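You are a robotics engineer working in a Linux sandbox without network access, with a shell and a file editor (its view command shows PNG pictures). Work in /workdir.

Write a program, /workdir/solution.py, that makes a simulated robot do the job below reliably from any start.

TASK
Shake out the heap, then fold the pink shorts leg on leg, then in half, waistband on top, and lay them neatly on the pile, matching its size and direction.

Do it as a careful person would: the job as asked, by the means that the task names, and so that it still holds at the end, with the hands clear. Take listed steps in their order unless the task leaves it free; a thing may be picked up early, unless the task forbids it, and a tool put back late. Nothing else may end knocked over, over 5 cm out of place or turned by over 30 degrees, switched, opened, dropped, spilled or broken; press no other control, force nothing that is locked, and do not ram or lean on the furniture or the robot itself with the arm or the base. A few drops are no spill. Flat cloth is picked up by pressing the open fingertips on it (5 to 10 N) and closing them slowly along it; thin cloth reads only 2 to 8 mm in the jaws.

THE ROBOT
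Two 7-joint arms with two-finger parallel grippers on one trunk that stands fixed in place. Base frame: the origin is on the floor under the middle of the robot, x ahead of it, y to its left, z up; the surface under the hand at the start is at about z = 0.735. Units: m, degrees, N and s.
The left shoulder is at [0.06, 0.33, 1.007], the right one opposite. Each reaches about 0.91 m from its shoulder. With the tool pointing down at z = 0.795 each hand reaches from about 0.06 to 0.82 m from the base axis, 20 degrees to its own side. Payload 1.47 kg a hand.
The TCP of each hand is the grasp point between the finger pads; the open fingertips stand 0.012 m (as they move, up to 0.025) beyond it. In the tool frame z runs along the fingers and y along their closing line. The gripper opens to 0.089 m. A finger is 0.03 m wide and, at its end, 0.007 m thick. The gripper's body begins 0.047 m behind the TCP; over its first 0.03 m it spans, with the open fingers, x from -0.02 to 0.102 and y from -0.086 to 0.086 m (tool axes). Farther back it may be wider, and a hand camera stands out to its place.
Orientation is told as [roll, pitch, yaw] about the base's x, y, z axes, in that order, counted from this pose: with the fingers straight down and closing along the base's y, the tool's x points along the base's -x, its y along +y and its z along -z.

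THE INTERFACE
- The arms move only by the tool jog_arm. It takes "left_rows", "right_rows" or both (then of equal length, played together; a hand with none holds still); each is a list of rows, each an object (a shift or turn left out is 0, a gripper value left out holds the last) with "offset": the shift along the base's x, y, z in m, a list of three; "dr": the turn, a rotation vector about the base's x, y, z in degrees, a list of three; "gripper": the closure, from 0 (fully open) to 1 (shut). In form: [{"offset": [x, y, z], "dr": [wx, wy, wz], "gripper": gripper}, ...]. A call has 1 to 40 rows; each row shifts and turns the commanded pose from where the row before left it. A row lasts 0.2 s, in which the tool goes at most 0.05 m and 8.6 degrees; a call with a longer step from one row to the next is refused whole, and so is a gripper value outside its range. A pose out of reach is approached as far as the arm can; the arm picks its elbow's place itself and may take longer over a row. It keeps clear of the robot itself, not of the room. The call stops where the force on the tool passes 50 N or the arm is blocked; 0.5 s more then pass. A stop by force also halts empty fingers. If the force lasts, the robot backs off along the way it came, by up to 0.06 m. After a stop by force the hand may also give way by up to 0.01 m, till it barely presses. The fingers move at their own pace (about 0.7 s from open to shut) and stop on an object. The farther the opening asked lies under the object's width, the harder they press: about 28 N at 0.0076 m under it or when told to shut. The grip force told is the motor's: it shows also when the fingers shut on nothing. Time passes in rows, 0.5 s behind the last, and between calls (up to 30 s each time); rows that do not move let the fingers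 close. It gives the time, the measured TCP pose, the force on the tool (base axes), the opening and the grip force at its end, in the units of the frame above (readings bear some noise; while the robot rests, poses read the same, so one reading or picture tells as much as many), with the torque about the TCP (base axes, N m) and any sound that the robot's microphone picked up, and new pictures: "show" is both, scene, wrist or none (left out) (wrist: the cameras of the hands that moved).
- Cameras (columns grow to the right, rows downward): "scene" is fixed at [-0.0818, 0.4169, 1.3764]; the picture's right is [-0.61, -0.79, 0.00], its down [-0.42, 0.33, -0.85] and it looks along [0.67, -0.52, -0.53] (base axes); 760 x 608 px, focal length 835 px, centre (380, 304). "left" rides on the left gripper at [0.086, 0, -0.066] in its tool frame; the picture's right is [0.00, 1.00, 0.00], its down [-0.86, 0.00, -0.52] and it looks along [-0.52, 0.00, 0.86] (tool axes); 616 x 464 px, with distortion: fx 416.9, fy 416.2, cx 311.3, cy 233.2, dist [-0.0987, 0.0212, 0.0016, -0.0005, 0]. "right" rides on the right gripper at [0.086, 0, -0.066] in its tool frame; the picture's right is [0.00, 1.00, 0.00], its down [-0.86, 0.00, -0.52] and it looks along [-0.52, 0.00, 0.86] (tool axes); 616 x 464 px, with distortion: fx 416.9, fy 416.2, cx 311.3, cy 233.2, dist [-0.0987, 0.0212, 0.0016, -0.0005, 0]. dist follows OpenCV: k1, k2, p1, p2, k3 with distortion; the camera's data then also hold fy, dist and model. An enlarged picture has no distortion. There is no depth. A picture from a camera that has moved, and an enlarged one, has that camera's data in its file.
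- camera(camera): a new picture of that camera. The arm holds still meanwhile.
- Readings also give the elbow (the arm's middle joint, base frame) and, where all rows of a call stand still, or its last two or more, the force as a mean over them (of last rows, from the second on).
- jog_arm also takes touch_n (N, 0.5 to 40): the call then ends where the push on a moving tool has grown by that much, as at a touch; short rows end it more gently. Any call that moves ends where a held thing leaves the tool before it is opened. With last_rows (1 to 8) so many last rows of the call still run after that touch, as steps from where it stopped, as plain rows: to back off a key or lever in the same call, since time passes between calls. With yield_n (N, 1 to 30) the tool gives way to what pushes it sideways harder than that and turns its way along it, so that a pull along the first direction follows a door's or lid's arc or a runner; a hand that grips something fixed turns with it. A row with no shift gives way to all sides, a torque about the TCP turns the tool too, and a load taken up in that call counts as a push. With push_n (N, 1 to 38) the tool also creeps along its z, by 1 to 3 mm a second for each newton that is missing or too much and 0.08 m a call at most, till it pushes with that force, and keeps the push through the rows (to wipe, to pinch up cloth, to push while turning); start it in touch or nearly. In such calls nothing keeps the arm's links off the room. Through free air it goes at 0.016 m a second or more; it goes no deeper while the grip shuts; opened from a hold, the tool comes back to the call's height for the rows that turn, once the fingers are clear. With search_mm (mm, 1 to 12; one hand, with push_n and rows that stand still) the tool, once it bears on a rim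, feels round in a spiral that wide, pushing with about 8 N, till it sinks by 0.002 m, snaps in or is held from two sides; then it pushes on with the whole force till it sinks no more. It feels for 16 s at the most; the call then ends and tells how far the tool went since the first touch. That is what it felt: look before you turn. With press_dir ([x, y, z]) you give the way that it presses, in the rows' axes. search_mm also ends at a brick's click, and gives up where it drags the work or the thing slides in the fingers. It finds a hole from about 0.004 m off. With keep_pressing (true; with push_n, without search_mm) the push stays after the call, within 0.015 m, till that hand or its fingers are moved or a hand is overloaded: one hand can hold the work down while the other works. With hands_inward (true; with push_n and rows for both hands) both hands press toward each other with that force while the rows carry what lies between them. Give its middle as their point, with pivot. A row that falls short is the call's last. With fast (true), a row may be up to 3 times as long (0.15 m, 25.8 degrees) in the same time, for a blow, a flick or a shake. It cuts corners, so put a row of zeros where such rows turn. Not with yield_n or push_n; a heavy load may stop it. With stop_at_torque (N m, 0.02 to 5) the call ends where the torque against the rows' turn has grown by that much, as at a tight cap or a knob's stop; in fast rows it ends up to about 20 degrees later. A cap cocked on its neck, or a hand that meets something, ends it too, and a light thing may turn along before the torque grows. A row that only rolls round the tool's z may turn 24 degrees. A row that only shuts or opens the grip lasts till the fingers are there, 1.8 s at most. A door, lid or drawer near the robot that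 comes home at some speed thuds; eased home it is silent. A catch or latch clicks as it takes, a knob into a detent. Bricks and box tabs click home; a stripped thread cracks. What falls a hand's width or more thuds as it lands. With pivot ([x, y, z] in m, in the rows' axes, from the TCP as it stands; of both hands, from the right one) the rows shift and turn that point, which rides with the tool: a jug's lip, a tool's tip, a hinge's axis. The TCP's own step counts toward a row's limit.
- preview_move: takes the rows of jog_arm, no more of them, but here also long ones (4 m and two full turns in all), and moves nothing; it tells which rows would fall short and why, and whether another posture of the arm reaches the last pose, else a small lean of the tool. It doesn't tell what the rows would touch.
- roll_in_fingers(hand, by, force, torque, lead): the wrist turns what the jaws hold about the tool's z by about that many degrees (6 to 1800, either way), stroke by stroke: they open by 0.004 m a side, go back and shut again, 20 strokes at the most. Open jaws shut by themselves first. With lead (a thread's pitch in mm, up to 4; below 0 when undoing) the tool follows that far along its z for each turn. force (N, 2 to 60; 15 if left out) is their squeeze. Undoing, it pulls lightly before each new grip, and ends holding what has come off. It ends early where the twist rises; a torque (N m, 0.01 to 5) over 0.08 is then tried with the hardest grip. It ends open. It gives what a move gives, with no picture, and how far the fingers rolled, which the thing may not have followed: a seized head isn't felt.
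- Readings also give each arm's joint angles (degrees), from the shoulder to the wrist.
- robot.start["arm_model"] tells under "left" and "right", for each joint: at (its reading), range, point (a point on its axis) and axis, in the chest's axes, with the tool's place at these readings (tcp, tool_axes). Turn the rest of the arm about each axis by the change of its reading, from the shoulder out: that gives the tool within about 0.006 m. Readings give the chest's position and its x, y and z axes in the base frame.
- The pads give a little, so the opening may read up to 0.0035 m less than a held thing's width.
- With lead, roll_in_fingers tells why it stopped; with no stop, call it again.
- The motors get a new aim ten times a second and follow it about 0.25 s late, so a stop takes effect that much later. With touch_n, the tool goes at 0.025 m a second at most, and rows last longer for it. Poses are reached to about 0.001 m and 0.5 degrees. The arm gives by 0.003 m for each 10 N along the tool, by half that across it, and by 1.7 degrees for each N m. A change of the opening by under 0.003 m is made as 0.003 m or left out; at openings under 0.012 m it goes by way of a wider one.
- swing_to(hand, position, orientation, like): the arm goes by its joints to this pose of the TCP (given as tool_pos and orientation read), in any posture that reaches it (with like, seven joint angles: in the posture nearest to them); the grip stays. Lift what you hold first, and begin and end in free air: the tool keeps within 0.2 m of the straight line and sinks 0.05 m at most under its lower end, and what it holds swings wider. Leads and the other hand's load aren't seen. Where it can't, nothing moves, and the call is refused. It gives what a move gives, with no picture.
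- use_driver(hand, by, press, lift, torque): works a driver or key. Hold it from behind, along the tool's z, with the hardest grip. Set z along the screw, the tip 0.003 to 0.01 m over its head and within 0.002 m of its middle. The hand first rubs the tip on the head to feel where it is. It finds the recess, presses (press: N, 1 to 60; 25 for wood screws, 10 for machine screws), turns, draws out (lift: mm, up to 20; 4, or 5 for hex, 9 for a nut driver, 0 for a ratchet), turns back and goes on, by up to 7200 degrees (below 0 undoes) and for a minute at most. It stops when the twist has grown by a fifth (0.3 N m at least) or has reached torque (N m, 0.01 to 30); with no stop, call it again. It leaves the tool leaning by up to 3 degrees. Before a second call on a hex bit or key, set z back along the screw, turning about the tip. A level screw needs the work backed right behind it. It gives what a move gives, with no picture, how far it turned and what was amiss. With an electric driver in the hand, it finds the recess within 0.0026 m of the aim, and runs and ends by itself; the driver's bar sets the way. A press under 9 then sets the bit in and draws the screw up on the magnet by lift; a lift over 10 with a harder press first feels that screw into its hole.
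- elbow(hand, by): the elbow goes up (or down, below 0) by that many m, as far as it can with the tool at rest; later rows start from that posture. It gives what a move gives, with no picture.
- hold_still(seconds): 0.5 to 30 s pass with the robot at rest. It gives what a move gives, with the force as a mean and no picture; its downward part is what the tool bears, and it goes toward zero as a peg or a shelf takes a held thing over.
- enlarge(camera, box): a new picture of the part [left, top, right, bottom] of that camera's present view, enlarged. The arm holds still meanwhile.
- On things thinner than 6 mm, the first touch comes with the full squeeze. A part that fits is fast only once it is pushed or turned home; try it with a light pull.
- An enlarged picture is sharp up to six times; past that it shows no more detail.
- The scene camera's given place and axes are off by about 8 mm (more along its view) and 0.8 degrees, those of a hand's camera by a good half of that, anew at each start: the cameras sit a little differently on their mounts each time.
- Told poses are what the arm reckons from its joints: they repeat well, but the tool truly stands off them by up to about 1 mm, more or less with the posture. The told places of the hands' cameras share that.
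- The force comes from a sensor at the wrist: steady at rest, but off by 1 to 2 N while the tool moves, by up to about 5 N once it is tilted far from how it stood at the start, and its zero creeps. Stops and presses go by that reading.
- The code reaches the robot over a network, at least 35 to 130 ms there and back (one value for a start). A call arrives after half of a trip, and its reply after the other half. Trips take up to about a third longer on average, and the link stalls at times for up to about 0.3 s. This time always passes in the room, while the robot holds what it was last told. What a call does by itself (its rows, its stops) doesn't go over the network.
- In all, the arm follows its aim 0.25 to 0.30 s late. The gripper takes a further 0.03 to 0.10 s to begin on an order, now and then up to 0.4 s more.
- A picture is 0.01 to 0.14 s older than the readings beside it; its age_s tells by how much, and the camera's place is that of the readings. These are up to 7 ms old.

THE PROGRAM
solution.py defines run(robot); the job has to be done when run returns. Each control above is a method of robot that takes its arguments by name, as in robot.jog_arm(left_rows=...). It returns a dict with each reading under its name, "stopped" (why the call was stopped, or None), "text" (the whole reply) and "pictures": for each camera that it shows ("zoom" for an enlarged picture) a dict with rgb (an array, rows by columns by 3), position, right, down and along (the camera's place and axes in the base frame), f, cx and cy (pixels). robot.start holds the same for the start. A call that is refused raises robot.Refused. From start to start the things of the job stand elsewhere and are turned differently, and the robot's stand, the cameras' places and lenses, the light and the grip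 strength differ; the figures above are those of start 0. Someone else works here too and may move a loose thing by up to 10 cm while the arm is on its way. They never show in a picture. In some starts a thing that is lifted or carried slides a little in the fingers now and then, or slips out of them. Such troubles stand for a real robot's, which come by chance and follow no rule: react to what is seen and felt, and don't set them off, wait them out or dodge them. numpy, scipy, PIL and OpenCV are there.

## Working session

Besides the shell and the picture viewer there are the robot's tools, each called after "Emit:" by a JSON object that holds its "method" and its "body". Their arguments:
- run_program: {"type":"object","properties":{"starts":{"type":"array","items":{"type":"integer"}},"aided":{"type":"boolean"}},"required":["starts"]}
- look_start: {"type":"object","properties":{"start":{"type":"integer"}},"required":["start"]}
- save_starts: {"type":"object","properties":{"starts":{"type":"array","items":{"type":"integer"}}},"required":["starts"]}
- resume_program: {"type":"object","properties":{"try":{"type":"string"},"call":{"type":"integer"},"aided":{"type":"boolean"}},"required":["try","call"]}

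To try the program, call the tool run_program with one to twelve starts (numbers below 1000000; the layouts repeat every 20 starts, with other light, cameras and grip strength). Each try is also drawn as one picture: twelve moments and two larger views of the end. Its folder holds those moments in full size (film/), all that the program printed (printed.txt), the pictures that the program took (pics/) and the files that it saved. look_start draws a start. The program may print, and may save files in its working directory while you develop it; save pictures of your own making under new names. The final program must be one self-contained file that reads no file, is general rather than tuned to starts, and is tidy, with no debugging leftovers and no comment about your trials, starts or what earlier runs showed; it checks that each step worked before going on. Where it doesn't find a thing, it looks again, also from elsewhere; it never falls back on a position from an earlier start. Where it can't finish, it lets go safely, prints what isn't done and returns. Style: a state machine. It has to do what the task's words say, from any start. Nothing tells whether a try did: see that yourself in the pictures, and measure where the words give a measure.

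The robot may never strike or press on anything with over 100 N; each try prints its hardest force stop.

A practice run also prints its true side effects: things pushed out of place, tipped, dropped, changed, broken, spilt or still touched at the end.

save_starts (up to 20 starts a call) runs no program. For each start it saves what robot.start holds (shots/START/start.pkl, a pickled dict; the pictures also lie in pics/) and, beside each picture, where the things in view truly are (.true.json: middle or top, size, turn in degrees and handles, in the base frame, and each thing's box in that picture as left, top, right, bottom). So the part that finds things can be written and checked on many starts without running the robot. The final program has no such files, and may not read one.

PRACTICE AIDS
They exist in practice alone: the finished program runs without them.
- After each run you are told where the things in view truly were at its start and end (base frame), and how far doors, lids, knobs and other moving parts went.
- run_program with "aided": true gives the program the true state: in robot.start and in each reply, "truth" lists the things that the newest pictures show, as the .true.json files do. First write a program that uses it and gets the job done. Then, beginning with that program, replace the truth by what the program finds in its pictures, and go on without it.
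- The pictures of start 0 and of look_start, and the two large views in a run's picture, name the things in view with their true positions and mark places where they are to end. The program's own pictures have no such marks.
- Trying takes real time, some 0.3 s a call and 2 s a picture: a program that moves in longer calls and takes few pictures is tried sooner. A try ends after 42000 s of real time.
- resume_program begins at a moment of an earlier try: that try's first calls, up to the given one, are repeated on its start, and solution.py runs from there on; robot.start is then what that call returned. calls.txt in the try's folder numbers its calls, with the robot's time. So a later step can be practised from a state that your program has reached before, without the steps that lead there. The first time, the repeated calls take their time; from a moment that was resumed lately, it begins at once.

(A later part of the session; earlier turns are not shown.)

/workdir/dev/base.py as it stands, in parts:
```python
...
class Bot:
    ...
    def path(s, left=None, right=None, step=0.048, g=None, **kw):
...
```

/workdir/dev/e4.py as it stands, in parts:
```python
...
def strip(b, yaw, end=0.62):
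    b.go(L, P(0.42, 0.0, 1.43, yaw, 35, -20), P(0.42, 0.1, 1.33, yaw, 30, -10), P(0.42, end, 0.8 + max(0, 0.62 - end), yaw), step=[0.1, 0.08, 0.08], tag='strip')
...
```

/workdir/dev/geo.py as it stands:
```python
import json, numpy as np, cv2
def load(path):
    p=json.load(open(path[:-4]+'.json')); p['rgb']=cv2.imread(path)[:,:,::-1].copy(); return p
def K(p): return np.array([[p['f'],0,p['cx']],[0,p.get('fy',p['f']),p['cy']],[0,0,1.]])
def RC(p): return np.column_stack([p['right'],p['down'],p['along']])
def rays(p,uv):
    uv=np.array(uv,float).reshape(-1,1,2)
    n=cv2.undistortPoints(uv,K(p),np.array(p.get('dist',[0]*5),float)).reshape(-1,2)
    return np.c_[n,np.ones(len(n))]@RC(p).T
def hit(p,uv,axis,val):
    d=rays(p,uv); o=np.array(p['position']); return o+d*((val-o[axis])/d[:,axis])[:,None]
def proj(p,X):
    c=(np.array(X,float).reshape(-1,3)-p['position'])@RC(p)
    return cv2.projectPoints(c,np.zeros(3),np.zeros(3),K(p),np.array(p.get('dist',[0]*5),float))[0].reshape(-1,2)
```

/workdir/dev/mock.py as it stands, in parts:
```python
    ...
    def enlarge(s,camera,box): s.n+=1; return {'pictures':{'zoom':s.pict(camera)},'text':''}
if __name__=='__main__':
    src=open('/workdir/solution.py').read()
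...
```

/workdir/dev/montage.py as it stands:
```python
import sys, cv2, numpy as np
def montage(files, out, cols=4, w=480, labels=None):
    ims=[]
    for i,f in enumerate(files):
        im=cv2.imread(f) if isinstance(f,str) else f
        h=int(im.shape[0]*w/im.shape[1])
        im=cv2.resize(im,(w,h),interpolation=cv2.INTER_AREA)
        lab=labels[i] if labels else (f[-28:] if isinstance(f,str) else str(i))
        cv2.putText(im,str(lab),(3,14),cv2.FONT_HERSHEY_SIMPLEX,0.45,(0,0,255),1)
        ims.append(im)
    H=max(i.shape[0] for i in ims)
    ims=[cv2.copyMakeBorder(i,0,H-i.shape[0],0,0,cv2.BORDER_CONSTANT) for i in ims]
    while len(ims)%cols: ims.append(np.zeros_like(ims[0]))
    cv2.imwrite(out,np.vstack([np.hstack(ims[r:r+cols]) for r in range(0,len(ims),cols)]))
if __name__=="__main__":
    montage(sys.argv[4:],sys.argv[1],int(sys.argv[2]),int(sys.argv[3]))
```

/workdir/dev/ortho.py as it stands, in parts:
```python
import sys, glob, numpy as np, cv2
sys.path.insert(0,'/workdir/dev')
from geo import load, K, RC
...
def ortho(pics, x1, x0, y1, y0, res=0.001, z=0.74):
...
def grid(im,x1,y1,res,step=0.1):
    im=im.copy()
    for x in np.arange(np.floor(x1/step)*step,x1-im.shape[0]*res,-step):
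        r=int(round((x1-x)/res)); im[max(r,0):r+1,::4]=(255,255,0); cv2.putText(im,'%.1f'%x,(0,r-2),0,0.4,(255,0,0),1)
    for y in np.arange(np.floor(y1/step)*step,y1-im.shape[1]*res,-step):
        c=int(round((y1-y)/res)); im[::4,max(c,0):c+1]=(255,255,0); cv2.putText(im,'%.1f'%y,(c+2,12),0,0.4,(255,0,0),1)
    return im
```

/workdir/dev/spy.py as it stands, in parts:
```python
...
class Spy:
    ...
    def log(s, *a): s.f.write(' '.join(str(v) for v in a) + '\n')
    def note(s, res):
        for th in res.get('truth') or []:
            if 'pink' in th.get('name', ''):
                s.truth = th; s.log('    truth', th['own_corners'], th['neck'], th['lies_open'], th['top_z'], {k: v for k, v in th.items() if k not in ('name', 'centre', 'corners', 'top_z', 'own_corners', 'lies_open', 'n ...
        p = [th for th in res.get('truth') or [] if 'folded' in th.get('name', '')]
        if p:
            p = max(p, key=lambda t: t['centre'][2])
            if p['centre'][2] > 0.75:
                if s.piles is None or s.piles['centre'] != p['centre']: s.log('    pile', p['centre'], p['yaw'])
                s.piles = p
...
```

```bash
cd /workdir; cat > dev/story.py <<'EOF'
import sys,re
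for f in sys.argv[1:]:
    out=[]; t='0'
    for l in open(f+'/log.txt'):
        m=re.search(r' t=([\d.]+)',l)
        if l.startswith('#') and m: t=m[1]
        if l.startswith('>>'):
            s=l[3:].strip()
            out.append(s[:110]+('@'+t.split('.')[0] if ' ' not in s else ''))
        elif 'PREVIEW' in l: out.append('['+l.strip()[:190].replace('would fall short','')+']')
        elif l.startswith('Traceback') or 'Error' in l: out.append(l.strip())
    print('==',f.split('/')[-1],' | '.join(out))
EOF
python3 dev/story.py runs/010_start{0,1,2,3,4,5,7,10,11,12,14,15}
```

```text
== 010_start0 begin@0 | pick@4 | pick_tip@29 | take_other@47 | spread@54 | width long 0.594 | inspect@71 | open 0.63 band 0.338 True True | take_waist@83 | spread@90 | width waist 0.338 | inspect@111 | open 0.75 band 0.358 False True | pick@114 | pick_tip@143 | take_other@161 | spread@168 | width long 0.687 | inspect@187 | open 0.71 band 0.318 True True | take_waist@198 | spread@204 | width waist 0.336 | inspect@225 | open 0.92 band 0.365 True True | fold_legs@227 | SETBACK empty pinch
== 010_start1 begin@0 | pick@3 | pick_tip@31 | take_other@49 | spread@56 | width long 0.669 | inspect@73 | open 0.71 band 0.29 True True | take_waist@81 | spread@86 | width waist 0.31 | inspect@105 | open 0.91 band 0.34 True True | fold_legs@108 | SETBACK empty pinch
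== 010_start2 begin@0 | pick@4 | pick_tip@28 | take_other@46 | spread@53 | width long 0.642 | inspect@71 | open 0.49 band 0.374 True True | take_waist@82 | spread@89 | width waist 0.469 | inspect@113 | open 0.54 band 0.368 True True | take_waist@115 | SETBACK empty pinch | inspect@129 | open 0.54 band 0.366 True True | take_waist@130 | SETBACK empty pinch | inspect@144 | open 0.54 band 0.364 True True | take_waist@146 | SETBACK empty pinch | inspect@159 | open 0.54 band 0.36 True True | take_waist@161 | SETBACK empty pinch | inspect@176 | open 0.53 band 0.359 True True | take_waist@178 | SETBACK empty pinch
== 010_start3 begin@0 | pick@3 | pick_tip@30 | take_other@48 | spread@54 | width long 0.598 | inspect@70 | open 0.4 band 0.262 True True | take_waist@79 | spread@84 | width waist 0.35 | inspect@104 | open 0.89 band 0.35 True True | fold_legs@107 | SETBACK empty pinch
== 010_start4 begin@0 | pick@4 | pick_tip@29 | SETBACK empty pinch | pick@41 | pick_tip@64 | take_other@82 | spread@89 | width long 0.645 | inspect@106 | open 0.64 band 0.329 True True | take_waist@116 | spread@121 | width waist 0.319 | inspect@139 | open 0.92 band 0.36 True True | fold_legs@142 | SETBACK empty pinch
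== 010_start5 begin@0 | pick@6 | pick_tip@29 | take_other@46 | spread@53 | width long 0.67 | inspect@70 | open 0.66 band 0.358 True True | take_waist@79 | spread@84 | width waist 0.335 | inspect@105 | open 0.93 band 0.359 True True | fold_legs@107 | SETBACK empty pinch
== 010_start7 begin@0 | pick@4 | pick_tip@31 | take_other@48 | spread@54 | width long 0.542 | inspect@72 | open 0.59 band 0.373 True True | take_waist@81 | spread@87 | width waist 0.348 | inspect@107 | open 0.94 band 0.364 True True | fold_legs@110 | SETBACK empty pinch
== 010_start10 begin@0 | pick@4 | pick_tip@30 | take_other@47 | spread@52 | width long 0.644 | inspect@70 | open 0.65 band 0.295 True True | take_waist@79 | spread@84 | width waist 0.339 | inspect@105 | open 0.93 band 0.355 True True | fold_legs@107 | SETBACK empty pinch
== 010_start11 begin@0 | pick@4 | pick_tip@26 | take_other@44 | spread@50 | width long 0.586 | inspect@66 | open 0.63 band 0.308 True True | take_waist@76 | spread@82 | width waist 0.343 | inspect@104 | open 0.95 band 0.373 True True | fold_legs@107 | SETBACK empty pinch
== 010_start12 begin@0 | pick@4 | pick_tip@32 | take_other@50 | spread@56 | width long 0.619 | inspect@71 | open 0.41 band 0.278 True True | take_waist@81 | [#60 PREVIEW take_waist.pinch left hand : row 5 (row 5: the arm would meet the other arm; short by 0.062 m and 6.0 degrees; another posture of the arm reaches the last pose)|r] | SETBACK a pose would be out of reach | inspect@86 | open 0.41 band 0.303 True True | take_waist@87 | [#70 PREVIEW take_waist.pinch left hand : row 5 (row 5: the arm would meet the other arm; short by 0.063 m and 6.0 degrees; another posture of the arm reaches the last pose)|r] | SETBACK a pose would be out of reach | inspect@93 | open 0.41 band 0.303 True True | take_waist@95 |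 [#80 PREVIEW take_waist.pinch left hand : row 4, 5, 6 (row 4: the arm would meet the other arm; short by 0.033 m and 3.0 degrees; another posture of the arm reaches the last p] | SETBACK a pose would be out of reach | inspect@101 | open 0.41 band 0.303 True True | take_waist@103 | [#90 PREVIEW take_waist.pinch left hand : row 4, 5 (row 4: the arm would meet the other arm; short by 0.031 m and 3.0 degrees; another posture of the arm reaches the last pose] | SETBACK a pose would be out of reach | inspect@109 | open 0.41 band 0.303 True True | take_waist@110 | [#100 PREVIEW take_waist.pinch left hand : row 5 (row 5: the arm would meet the other arm; short by 0.066 m and 6.0 degrees; another posture of the arm reaches the last pose)|] | SETBACK a pose would be out of reach
== 010_start14 begin@0 | pick@4 | pick_tip@29 | take_other@46 | spread@51 | width long 0.512 | inspect@66 | open 0.36 band 0.227 True False | take_apex@69 | spread@74 | width long 0.216 | inspect@90 | open 0.58 band 0.274 False True | take_apex@92 | spread@99 | width long 0.452 | inspect@115 | open 0.45 band 0.268 False True | take_apex@117 | spread@123 | width long 0.497 | inspect@140 | open 0.44 band 0.358 True True | take_waist@150 | SETBACK empty pinch | inspect@163 | open 0.45 band 0.358 True True | take_waist@165 | SETBACK empty pinch | inspect@178 | open 0.45 band 0.352 True True | take_waist@180 | SETBACK empty pinch | inspect@193 | open 0.45 band 0.35 True True | take_waist@194 | SETBACK empty pinch | inspect@207 | open 0.45 band 0.348 True True | take_waist@210 | SETBACK empty pinch
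== 010_start15 begin@0 | pick@4 | pick_tip@28 | take_other@47 | spread@52 | width long 0.671 | inspect@71 | open 0.68 band 0.34 True True | take_waist@82 | SETBACK empty pinch | inspect@95 | open 0.65 band 0.332 True True | take_waist@97 | spread@103 | width waist 0.352 | inspect@124 | open 0.67 band 0.343 False True | pick@127 | pick_tip@156 | SETBACK empty pinch | pick@168 | pick_tip@191 | SETBACK empty pinch | pick@203 | pick_tip@232 | take_other@250 | spread@256 | width long 0.55
```

```bash
cd /workdir; for s in 0 1 2 3 4 5 7 10 11 12 14 15; do grep '^#' runs/010_start$s/log.txt | tail -1 | grep -o 't=.*real=[0-9]*' | tr '\n' ';'; done; echo; cat > dev/pinches.py <<'EOF'
import sys,re,ast
for f in sys.argv[2:]:
    bl=re.split(r'\n(?=#)',open(f+'/log.txt').read()); prev=None; out=[]
    for b in bl:
        ls=b.split('\n')
        if len(ls)<3 or not ls[1].startswith('    l'): continue
        H={}
        for l in ls[1:3]:
            m=re.match(r'    ([lr]) (\[.*?\]) (\[.*?\]) w (\S+) F (\[.*?\])',l); H[m[1]]=(ast.literal_eval(m[2]),ast.literal_eval(m[3]),float(m[4]),ast.literal_eval(m[5]))
        t=float(re.search(r't=([\d.]+)',ls[0])[1])
        if prev and re.search(sys.argv[1],ls[0]):
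            for h in 'lr':
                if prev[0][h][2]>0.03>H[h][2]: out.append('%s %s %s %.3f %.3f %.4f %s w=%.1f Fz=%.1f dt=%.1f'%(*ls[0].split()[:2],h,*H[h][0],H[h][1],H[h][2]*1000,H[h][3][2],t-prev[1]))
        prev=(H,t)
    print('==',f); print('\n'.join(out))
EOF
python3 dev/pinches.py 'fold_legs|take_waist' runs/010_start{0,1,3,4,5,7,10,11}; python3 dev/pinches.py 'take_waist' runs/010_start{2,14,15} | head -30
```

```text
t=256.8 real=9322;t=146.2 real=5243;t=194.7 real=7484;t=119.0 real=4489;t=165.6 real=6221;t=150.9 real=5397;t=150.0 real=6142;t=129.6 real=5153;t=137.3 real=5231;t=116.6 real=3932;t=225.4 real=9535;t=274.0 real=9410;
== runs/010_start0
#67 take_waist.pinch l 0.395 0.556 0.7632 [85, 0, 0] w=4.6 Fz=5.1 dt=2.1
#67 take_waist.pinch r 0.408 0.267 0.7652 [-76, 0, 0] w=2.1 Fz=6.4 dt=2.1
#149 take_waist.pinch l 0.349 0.563 0.7662 [102, 0, 0] w=2.1 Fz=11.4 dt=2.1
#149 take_waist.pinch r 0.336 0.263 0.7645 [-108, 0, 0] w=2.8 Fz=6.6 dt=2.1
#171 fold_legs.pinch l 0.236 0.525 0.7667 [180, -8, 0] w=3.2 Fz=2.6 dt=2.1
#183 fold_legs.pinch l 0.658 0.345 0.7653 [180, 0, 0] w=0.0 Fz=0.5 dt=2.1
== runs/010_start1
#66 take_waist.pinch l 0.333 0.489 0.7632 [94, 0, 0] w=7.1 Fz=6.8 dt=2.0
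#66 take_waist.pinch r 0.352 0.214 0.7632 [-84, 0, 0] w=3.2 Fz=6.6 dt=2.0
#87 fold_legs l 0.282 0.536 0.7682 [180, 0, 0] w=0.0 Fz=0.0 dt=2.7
#87 fold_legs r 0.258 0.075 0.7679 [-180, 0, 0] w=0.0 Fz=0.6 dt=2.7
#99 fold_legs.pinch l 0.275 0.557 0.7646 [180, 0, 0] w=2.3 Fz=4.2 dt=2.0
#111 fold_legs.pinch l 0.656 0.393 0.7704 [180, 0, 0] w=0.0 Fz=0.2 dt=2.1
#111 fold_legs.pinch r 0.270 0.343 0.7639 [-180, -4, 0] w=0.0 Fz=6.3 dt=2.1
== runs/010_start3
#62 take_waist.pinch l 0.530 0.250 0.7621 [140, 1, 0] w=4.0 Fz=8.4 dt=2.0
#62 take_waist.pinch r 0.703 0.009 0.7655 [-70, -9, 25] w=2.9 Fz=4.9 dt=2.0
#84 fold_legs.pinch l 0.299 0.574 0.7703 [180, 0, 0] w=0.0 Fz=-0.3 dt=2.0
== runs/010_start4
#90 take_waist.pinch l 0.354 0.461 0.7628 [100, 0, 0] w=3.2 Fz=6.9 dt=2.0
#90 take_waist.pinch r 0.437 0.192 0.7647 [-64, 0, 0] w=4.8 Fz=7.6 dt=2.0
#111 fold_legs l 0.298 0.562 0.7708 [180, 0, 0] w=0.0 Fz=-0.1 dt=3.4
#111 fold_legs r 0.284 0.053 0.7694 [-180, 0, 0] w=0.0 Fz=-0.1 dt=3.4
#123 fold_legs.pinch l 0.292 0.580 0.7662 [180, 0, 0] w=0.0 Fz=0.2 dt=1.9
== runs/010_start5
#66 take_waist.pinch l 0.377 0.527 0.7645 [90, 0, 0] w=2.7 Fz=7.5 dt=2.0
#66 take_waist.pinch r 0.396 0.213 0.7647 [-82, 0, 0] w=7.6 Fz=8.2 dt=2.0
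#88 fold_legs.pinch l 0.321 0.584 0.7682 [180, 0, 0] w=3.2 Fz=5.5 dt=2.0
#88 fold_legs.pinch r 0.281 0.062 0.7628 [-180, 0, 0] w=4.1 Fz=5.7 dt=2.0
#104 fold_legs.pinch l 0.322 0.619 0.7662 [180, 0, 0] w=2.4 Fz=7.3 dt=2.1
#116 fold_legs.pinch l 0.680 0.459 0.7633 [180, 1, 0] w=7.3 Fz=5.5 dt=2.2
#116 fold_legs.pinch r 0.312 0.306 0.7621 [-180, 0, 0] w=0.0 Fz=6.7 dt=2.2
== runs/010_start7
#66 take_waist.pinch l 0.550 0.624 0.7634 [57, 0, 0] w=1.9 Fz=5.5 dt=2.0
#66 take_waist.pinch r 0.379 0.342 0.7656 [-90, 0, 12] w=3.6 Fz=4.6 dt=2.0
#87 fold_legs l 0.239 0.512 0.7709 [180, -6, -6] w=0.0 Fz=0.5 dt=3.0
#87 fold_legs r 0.273 0.006 0.7696 [-180, 0, 0] w=0.0 Fz=-0.1 dt=3.0
#99 fold_legs.pinch l 0.235 0.530 0.7685 [180, -6, 0] w=2.4 Fz=1.8 dt=2.0
#111 fold_legs.pinch l 0.655 0.405 0.7657 [180, 0, 0] w=3.1 Fz=6.8 dt=2.0
#111 fold_legs.pinch r 0.263 0.284 0.7690 [-180, -14, 0] w=0.0 Fz=-0.2 dt=2.0
== runs/010_start10
#66 take_waist.pinch l 0.377 0.541 0.7629 [105, 0, 0] w=4.5 Fz=6.2 dt=2.1
#66 take_waist.pinch r 0.349 0.254 0.7634 [-115, 0, 0] w=8.0 Fz=6.0 dt=2.1
#87 fold_legs l 0.271 0.566 0.7691 [180, 0, 0] w=0.0 Fz=-0.2 dt=2.9
#87 fold_legs r 0.249 0.041 0.7688 [-180, 0, 0] w=0.0 Fz=0.2 dt=2.9
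#99 fold_legs.pinch l 0.266 0.587 0.7622 [180, 0, 0] w=0.0 Fz=2.4 dt=2.0
== runs/010_start11
#66 take_waist.pinch l 0.400 0.556 0.7642 [92, 0, 0] w=9.9 Fz=8.0 dt=2.0
#66 take_waist.pinch r 0.368 0.278 0.7635 [-103, 0, 0] w=9.9 Fz=6.4 dt=2.0
#88 fold_legs.pinch l 0.247 0.549 0.7651 [180, 0, 0] w=2.4 Fz=6.5 dt=2.6
#88 fold_legs.pinch r 0.238 0.043 0.7639 [-180, 0, 0] w=8.3 Fz=3.6 dt=2.6
#104 fold_legs.pinch l 0.245 0.557 0.7618 [180, 0, 0] w=0.0 Fz=10.5 dt=2.1
== runs/010_start2
#66 take_waist.pinch l 0.441 0.300 0.7637 [124, 0, 0] w=10.5 Fz=8.7 dt=2.6
#66 take_waist.pinch r 0.640 0.028 0.7689 [-227, 0, 0] w=2.7 Fz=5.5 dt=2.6
#88 take_waist.pinch l 0.695 0.512 0.7687 [63, 0, 0] w=4.9 Fz=6.4 dt=2.1
#88 take_waist.pinch r 0.560 0.213 0.7650 [-90, 0, 12] w=0.0 Fz=2.0 dt=2.1
#102 take_waist.pinch l 0.705 0.510 0.7688 [62, 0, 0] w=5.1 Fz=6.1 dt=2.1
#102 take_waist.pinch r 0.577 0.210 0.7651 [-88, 0, 16] w=0.0 Fz=3.8 dt=2.1
#116 take_waist.pinch l 0.679 0.526 0.7666 [62, 0, 0] w=4.9 Fz=5.4 dt=2.1
#116 take_waist.pinch r 0.589 0.209 0.7664 [-86, -1, 20] w=0.0 Fz=1.6 dt=2.1
#130 take_waist.pinch l 0.672 0.528 0.7673 [66, 0, 0] w=4.3 Fz=5.8 dt=2.2
#130 take_waist.pinch r 0.598 0.208 0.7667 [-83, -3, 26] w=0.0 Fz=1.3 dt=2.2
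#144 take_waist.pinch l 0.668 0.530 0.7677 [67, 0, 0] w=4.3 Fz=5.3 dt=2.1
#144 take_waist.pinch r 0.606 0.207 0.7708 [-80, -6, 32] w=0.0 Fz=-0.4 dt=2.1
== runs/010_start14
#124 take_waist.pinch l 0.691 0.500 0.7675 [232, 0, 0] w=2.9 Fz=5.7 dt=1.9
#124 take_waist.pinch r 0.503 0.243 0.7699 [-139, 5, 4] w=0.0 Fz=0.0 dt=1.9
#138 take_waist.pinch l 0.705 0.490 0.7670 [226, 0, 0] w=3.2 Fz=5.8 dt=1.9
#138 take_waist.pinch r 0.504 0.244 0.7672 [-140, 6, 5] w=0.0 Fz=0.2 dt=1.9
#152 take_waist.pinch l 0.713 0.479 0.7675 [223, 0, 0] w=2.9 Fz=4.4 dt=2.0
#152 take_waist.pinch r 0.508 0.243 0.7703 [-140, 6, 5] w=0.0 Fz=0.0 dt=2.0
#166 take_waist.pinch l 0.724 0.471 0.7671 [220, 1, 0] w=2.9 Fz=7.6 dt=2.0
#166 take_waist.pinch r 0.509 0.244 0.7718 [-142, 6, 5] w=0.0 Fz=0.1 dt=2.0
#180 take_waist.pinch l 0.728 0.466 0.7656 [218, 0, 0] w=2.9 Fz=6.2 dt=2.0
#180 take_waist.pinch r 0.510 0.247 0.7698 [-143, 6, 5] w=0.0 Fz=-0.2 dt=2.0
== runs/010_start15
#66 take_waist.pinch l 0.344 0.491 0.7633 [101, 0, 0] w=3.3 Fz=6.8 dt=2.1
#66 take_waist.pinch r 0.451 0.219 0.7655 [-233, 0, 0] w=0.0 Fz=4.3 dt=2.1
#80 take_waist.pinch l 0.363 0.492 0.7676 [100, 0, 0] w=2.2 Fz=2.0 dt=2.0
#80 take_waist.pinch r 0.472 0.234 0.7665 [-230, 0, 0] w=2.2 Fz=4.7 dt=2.0
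```

```bash
cd /workdir; cat > dev/views.py <<'EOF'
import sys,glob,json,re,os; sys.path.insert(0,'/workdir/dev')
from ortho import *
def view(f,x1=0.8,x0=0.16,y1=0.72,y0=-0.08,res=0.002,tiles=True,marks=True,z=0.74):
    n=int(os.path.basename(f)[:3]); d=os.path.dirname(f); fs=[f]
    while tiles:
        n+=1; g=glob.glob(f'{d}/{n:03d}_*zoom.png')
        if not g: break
        fs.append(g[0])
    ps=[load(g) for g in fs]; b=ortho(ps,x1,x0,y1,y0,res=res/2,z=z); b=cv2.resize(b,None,fx=.5,fy=.5,interpolation=cv2.INTER_AREA)
    b=grid(b,x1,y1,res) if marks else b
    t=ps[0].get('truth')
    if t and marks:
        for c,n in zip(t['own_corners'],'hhww'):
            u=(int((y1-c[1])/res),int((x1-c[0])/res)); cv2.circle(b,u,2,(0,0,255),-1); cv2.putText(b,n,(u[0]+3,u[1]),0,0.45,(0,0,160),1)
    cv2.putText(b,d.split('/')[-2][4:]+' '+os.path.basename(f)[:16],(30,b.shape[0]-5),0,0.45,(0,110,0),1)
    return b
def sheet(ims,cols,out='/tmp/a.jpg'):
    while len(ims)%cols: ims.append(ims[0]*0)
    cv2.imwrite(out,np.vstack([np.hstack(ims[i:i+cols]) for i in range(0,len(ims),cols)])[:,:,::-1])
if __name__=='__main__':
    sheet([view(f) for f in sys.argv[2:]],int(sys.argv[1]))
EOF
F=""; for s in 0 1 5 7; do F="$F $(ls runs/010_start$s/my/*inspect.survey_left.png | tail -1) $(ls runs/010_start$s/my/*fold_legs.survey_left.png | tail -2)"; [ $s = 0 ] && F="$F $(ls runs/010_start0/my/*survey_left.png | tail -1)"; done;  for s in 4 10 11 3; do F="$F $(ls runs/010_start$s/my/*inspect.survey_left.png | tail -1)"; done; python3 dev/views.py 4 $F
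```

```text
(no output)
```

View /tmp/a.jpg

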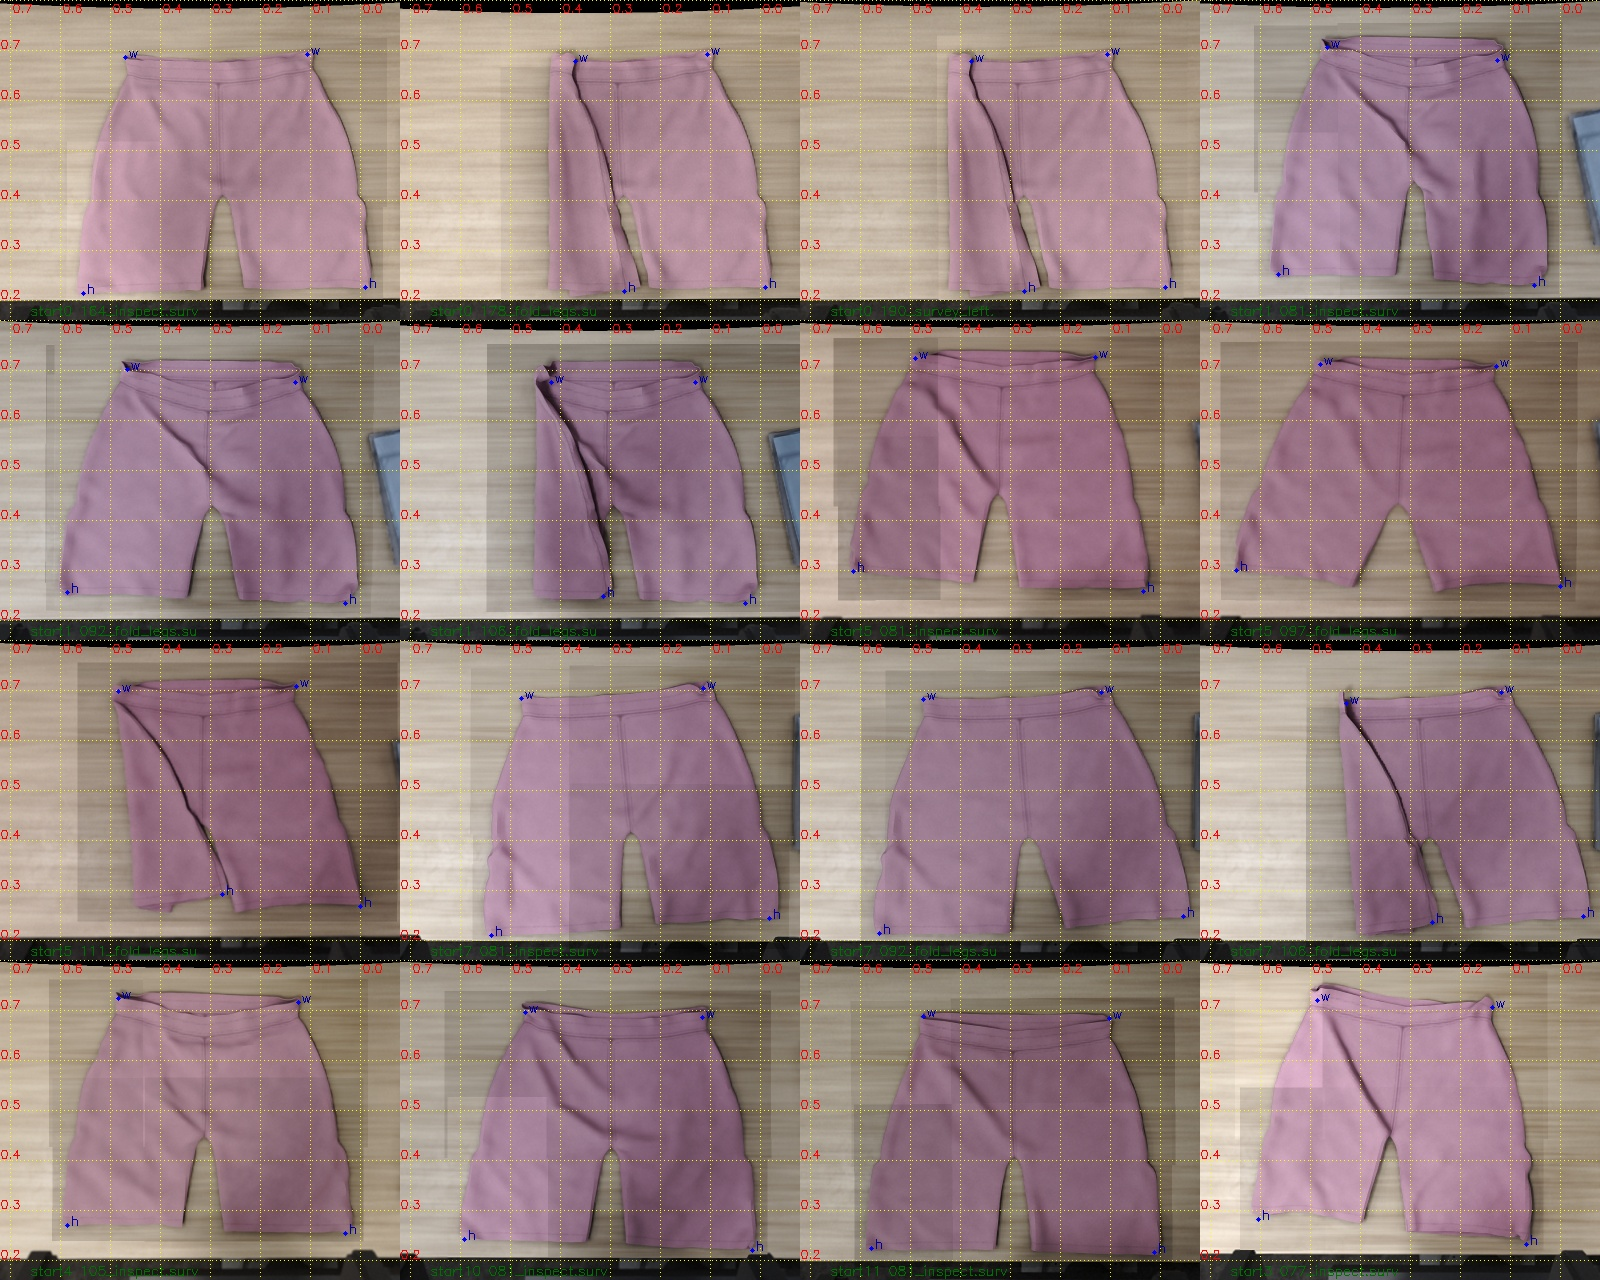

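```bash
cd /workdir/runs; python3 ../dev/montage.py /tmp/a.jpg 4 380 010_start1/my/111*right.png 010_start5/my/116*right.png 010_start11/my/104*left.png 010_start10/my/099*left.png 010_start15/my/066*right.png 010_start5/my/104*left.png 010_start5/my/116*left.png 010_start11/my/088*right.png 010_start5/my/106*left.png 010_start5/my/109*left.png 010_start0/my/171*left.png 010_start0/my/173*left.png; cd ..; python3 dev/pinches.py 'pick|take_other|apex' runs/010_start* | grep -v == | awk '{print $2,$6,$10,$11}' | sort | awk '{printf "%s %s %s %s; ", substr($1,1,9),$2,$3,$4}'
```

```text
pick.pinc 0.7612 w=6.3 Fz=7.2; pick.pinc 0.7614 w=4.4 Fz=7.1; pick.pinc 0.7620 w=3.6 Fz=7.2; pick.pinc 0.7626 w=7.8 Fz=5.8; pick.pinc 0.7628 w=7.0 Fz=7.1; pick.pinc 0.7638 w=7.8 Fz=7.0; pick.pinc 0.7646 w=7.9 Fz=7.6; pick.pinc 0.7653 w=7.7 Fz=6.9; pick.pinc 0.7654 w=5.9 Fz=7.3; pick.pinc 0.7655 w=4.3 Fz=6.6; pick.pinc 0.7662 w=8.4 Fz=6.9; pick.pinc 0.7668 w=6.0 Fz=6.6; pick.pinc 0.7673 w=6.7 Fz=7.2; pick.pinc 0.7677 w=3.3 Fz=7.1; pick.pinc 0.7678 w=7.7 Fz=6.9; pick.pinc 0.7688 w=8.0 Fz=6.9; pick.pinc 0.7703 w=7.3 Fz=8.1; pick_tip. 0.7618 w=2.8 Fz=6.6; pick_tip. 0.7622 w=0.0 Fz=5.2; pick_tip. 0.7622 w=3.2 Fz=8.4; pick_tip. 0.7624 w=3.3 Fz=7.6; pick_tip. 0.7625 w=4.5 Fz=5.8; pick_tip. 0.7626 w=4.3 Fz=7.3; pick_tip. 0.7629 w=3.2 Fz=7.1; pick_tip. 0.7630 w=4.0 Fz=7.9; pick_tip. 0.7631 w=3.8 Fz=4.7; pick_tip. 0.7644 w=9.6 Fz=6.8; pick_tip. 0.7646 w=0.0 Fz=0.1; pick_tip. 0.7654 w=4.1 Fz=6.8; pick_tip. 0.7655 w=2.9 Fz=2.1; pick_tip. 0.7657 w=7.9 Fz=7.8; pick_tip. 0.7673 w=2.7 Fz=1.4; pick_tip. 0.7678 w=7.7 Fz=6.4; pick_tip. 0.7697 w=0.0 Fz=0.1; take_apex 0.7647 w=4.0 Fz=4.9; take_apex 0.7659 w=6.5 Fz=6.8; take_apex 0.7709 w=6.0 Fz=7.4; take_othe 0.7621 w=3.0 Fz=7.6; take_othe 0.7623 w=4.0 Fz=5.3;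 take_othe 0.7624 w=3.2 Fz=6.9; take_othe 0.7628 w=2.7 Fz=7.3; take_othe 0.7630 w=4.0 Fz=1.3; take_othe 0.7634 w=3.2 Fz=6.1; take_othe 0.7635 w=3.2 Fz=7.0; take_othe 0.7655 w=4.4 Fz=5.6; take_othe 0.7658 w=4.3 Fz=7.9; take_othe 0.7660 w=6.7 Fz=8.4; take_othe 0.7662 w=3.2 Fz=6.1; take_othe 0.7662 w=4.1 Fz=7.4; take_othe 0.7692 w=7.3 Fz=9.3; take_othe 0.7692 w=8.1 Fz=6.6; 
```

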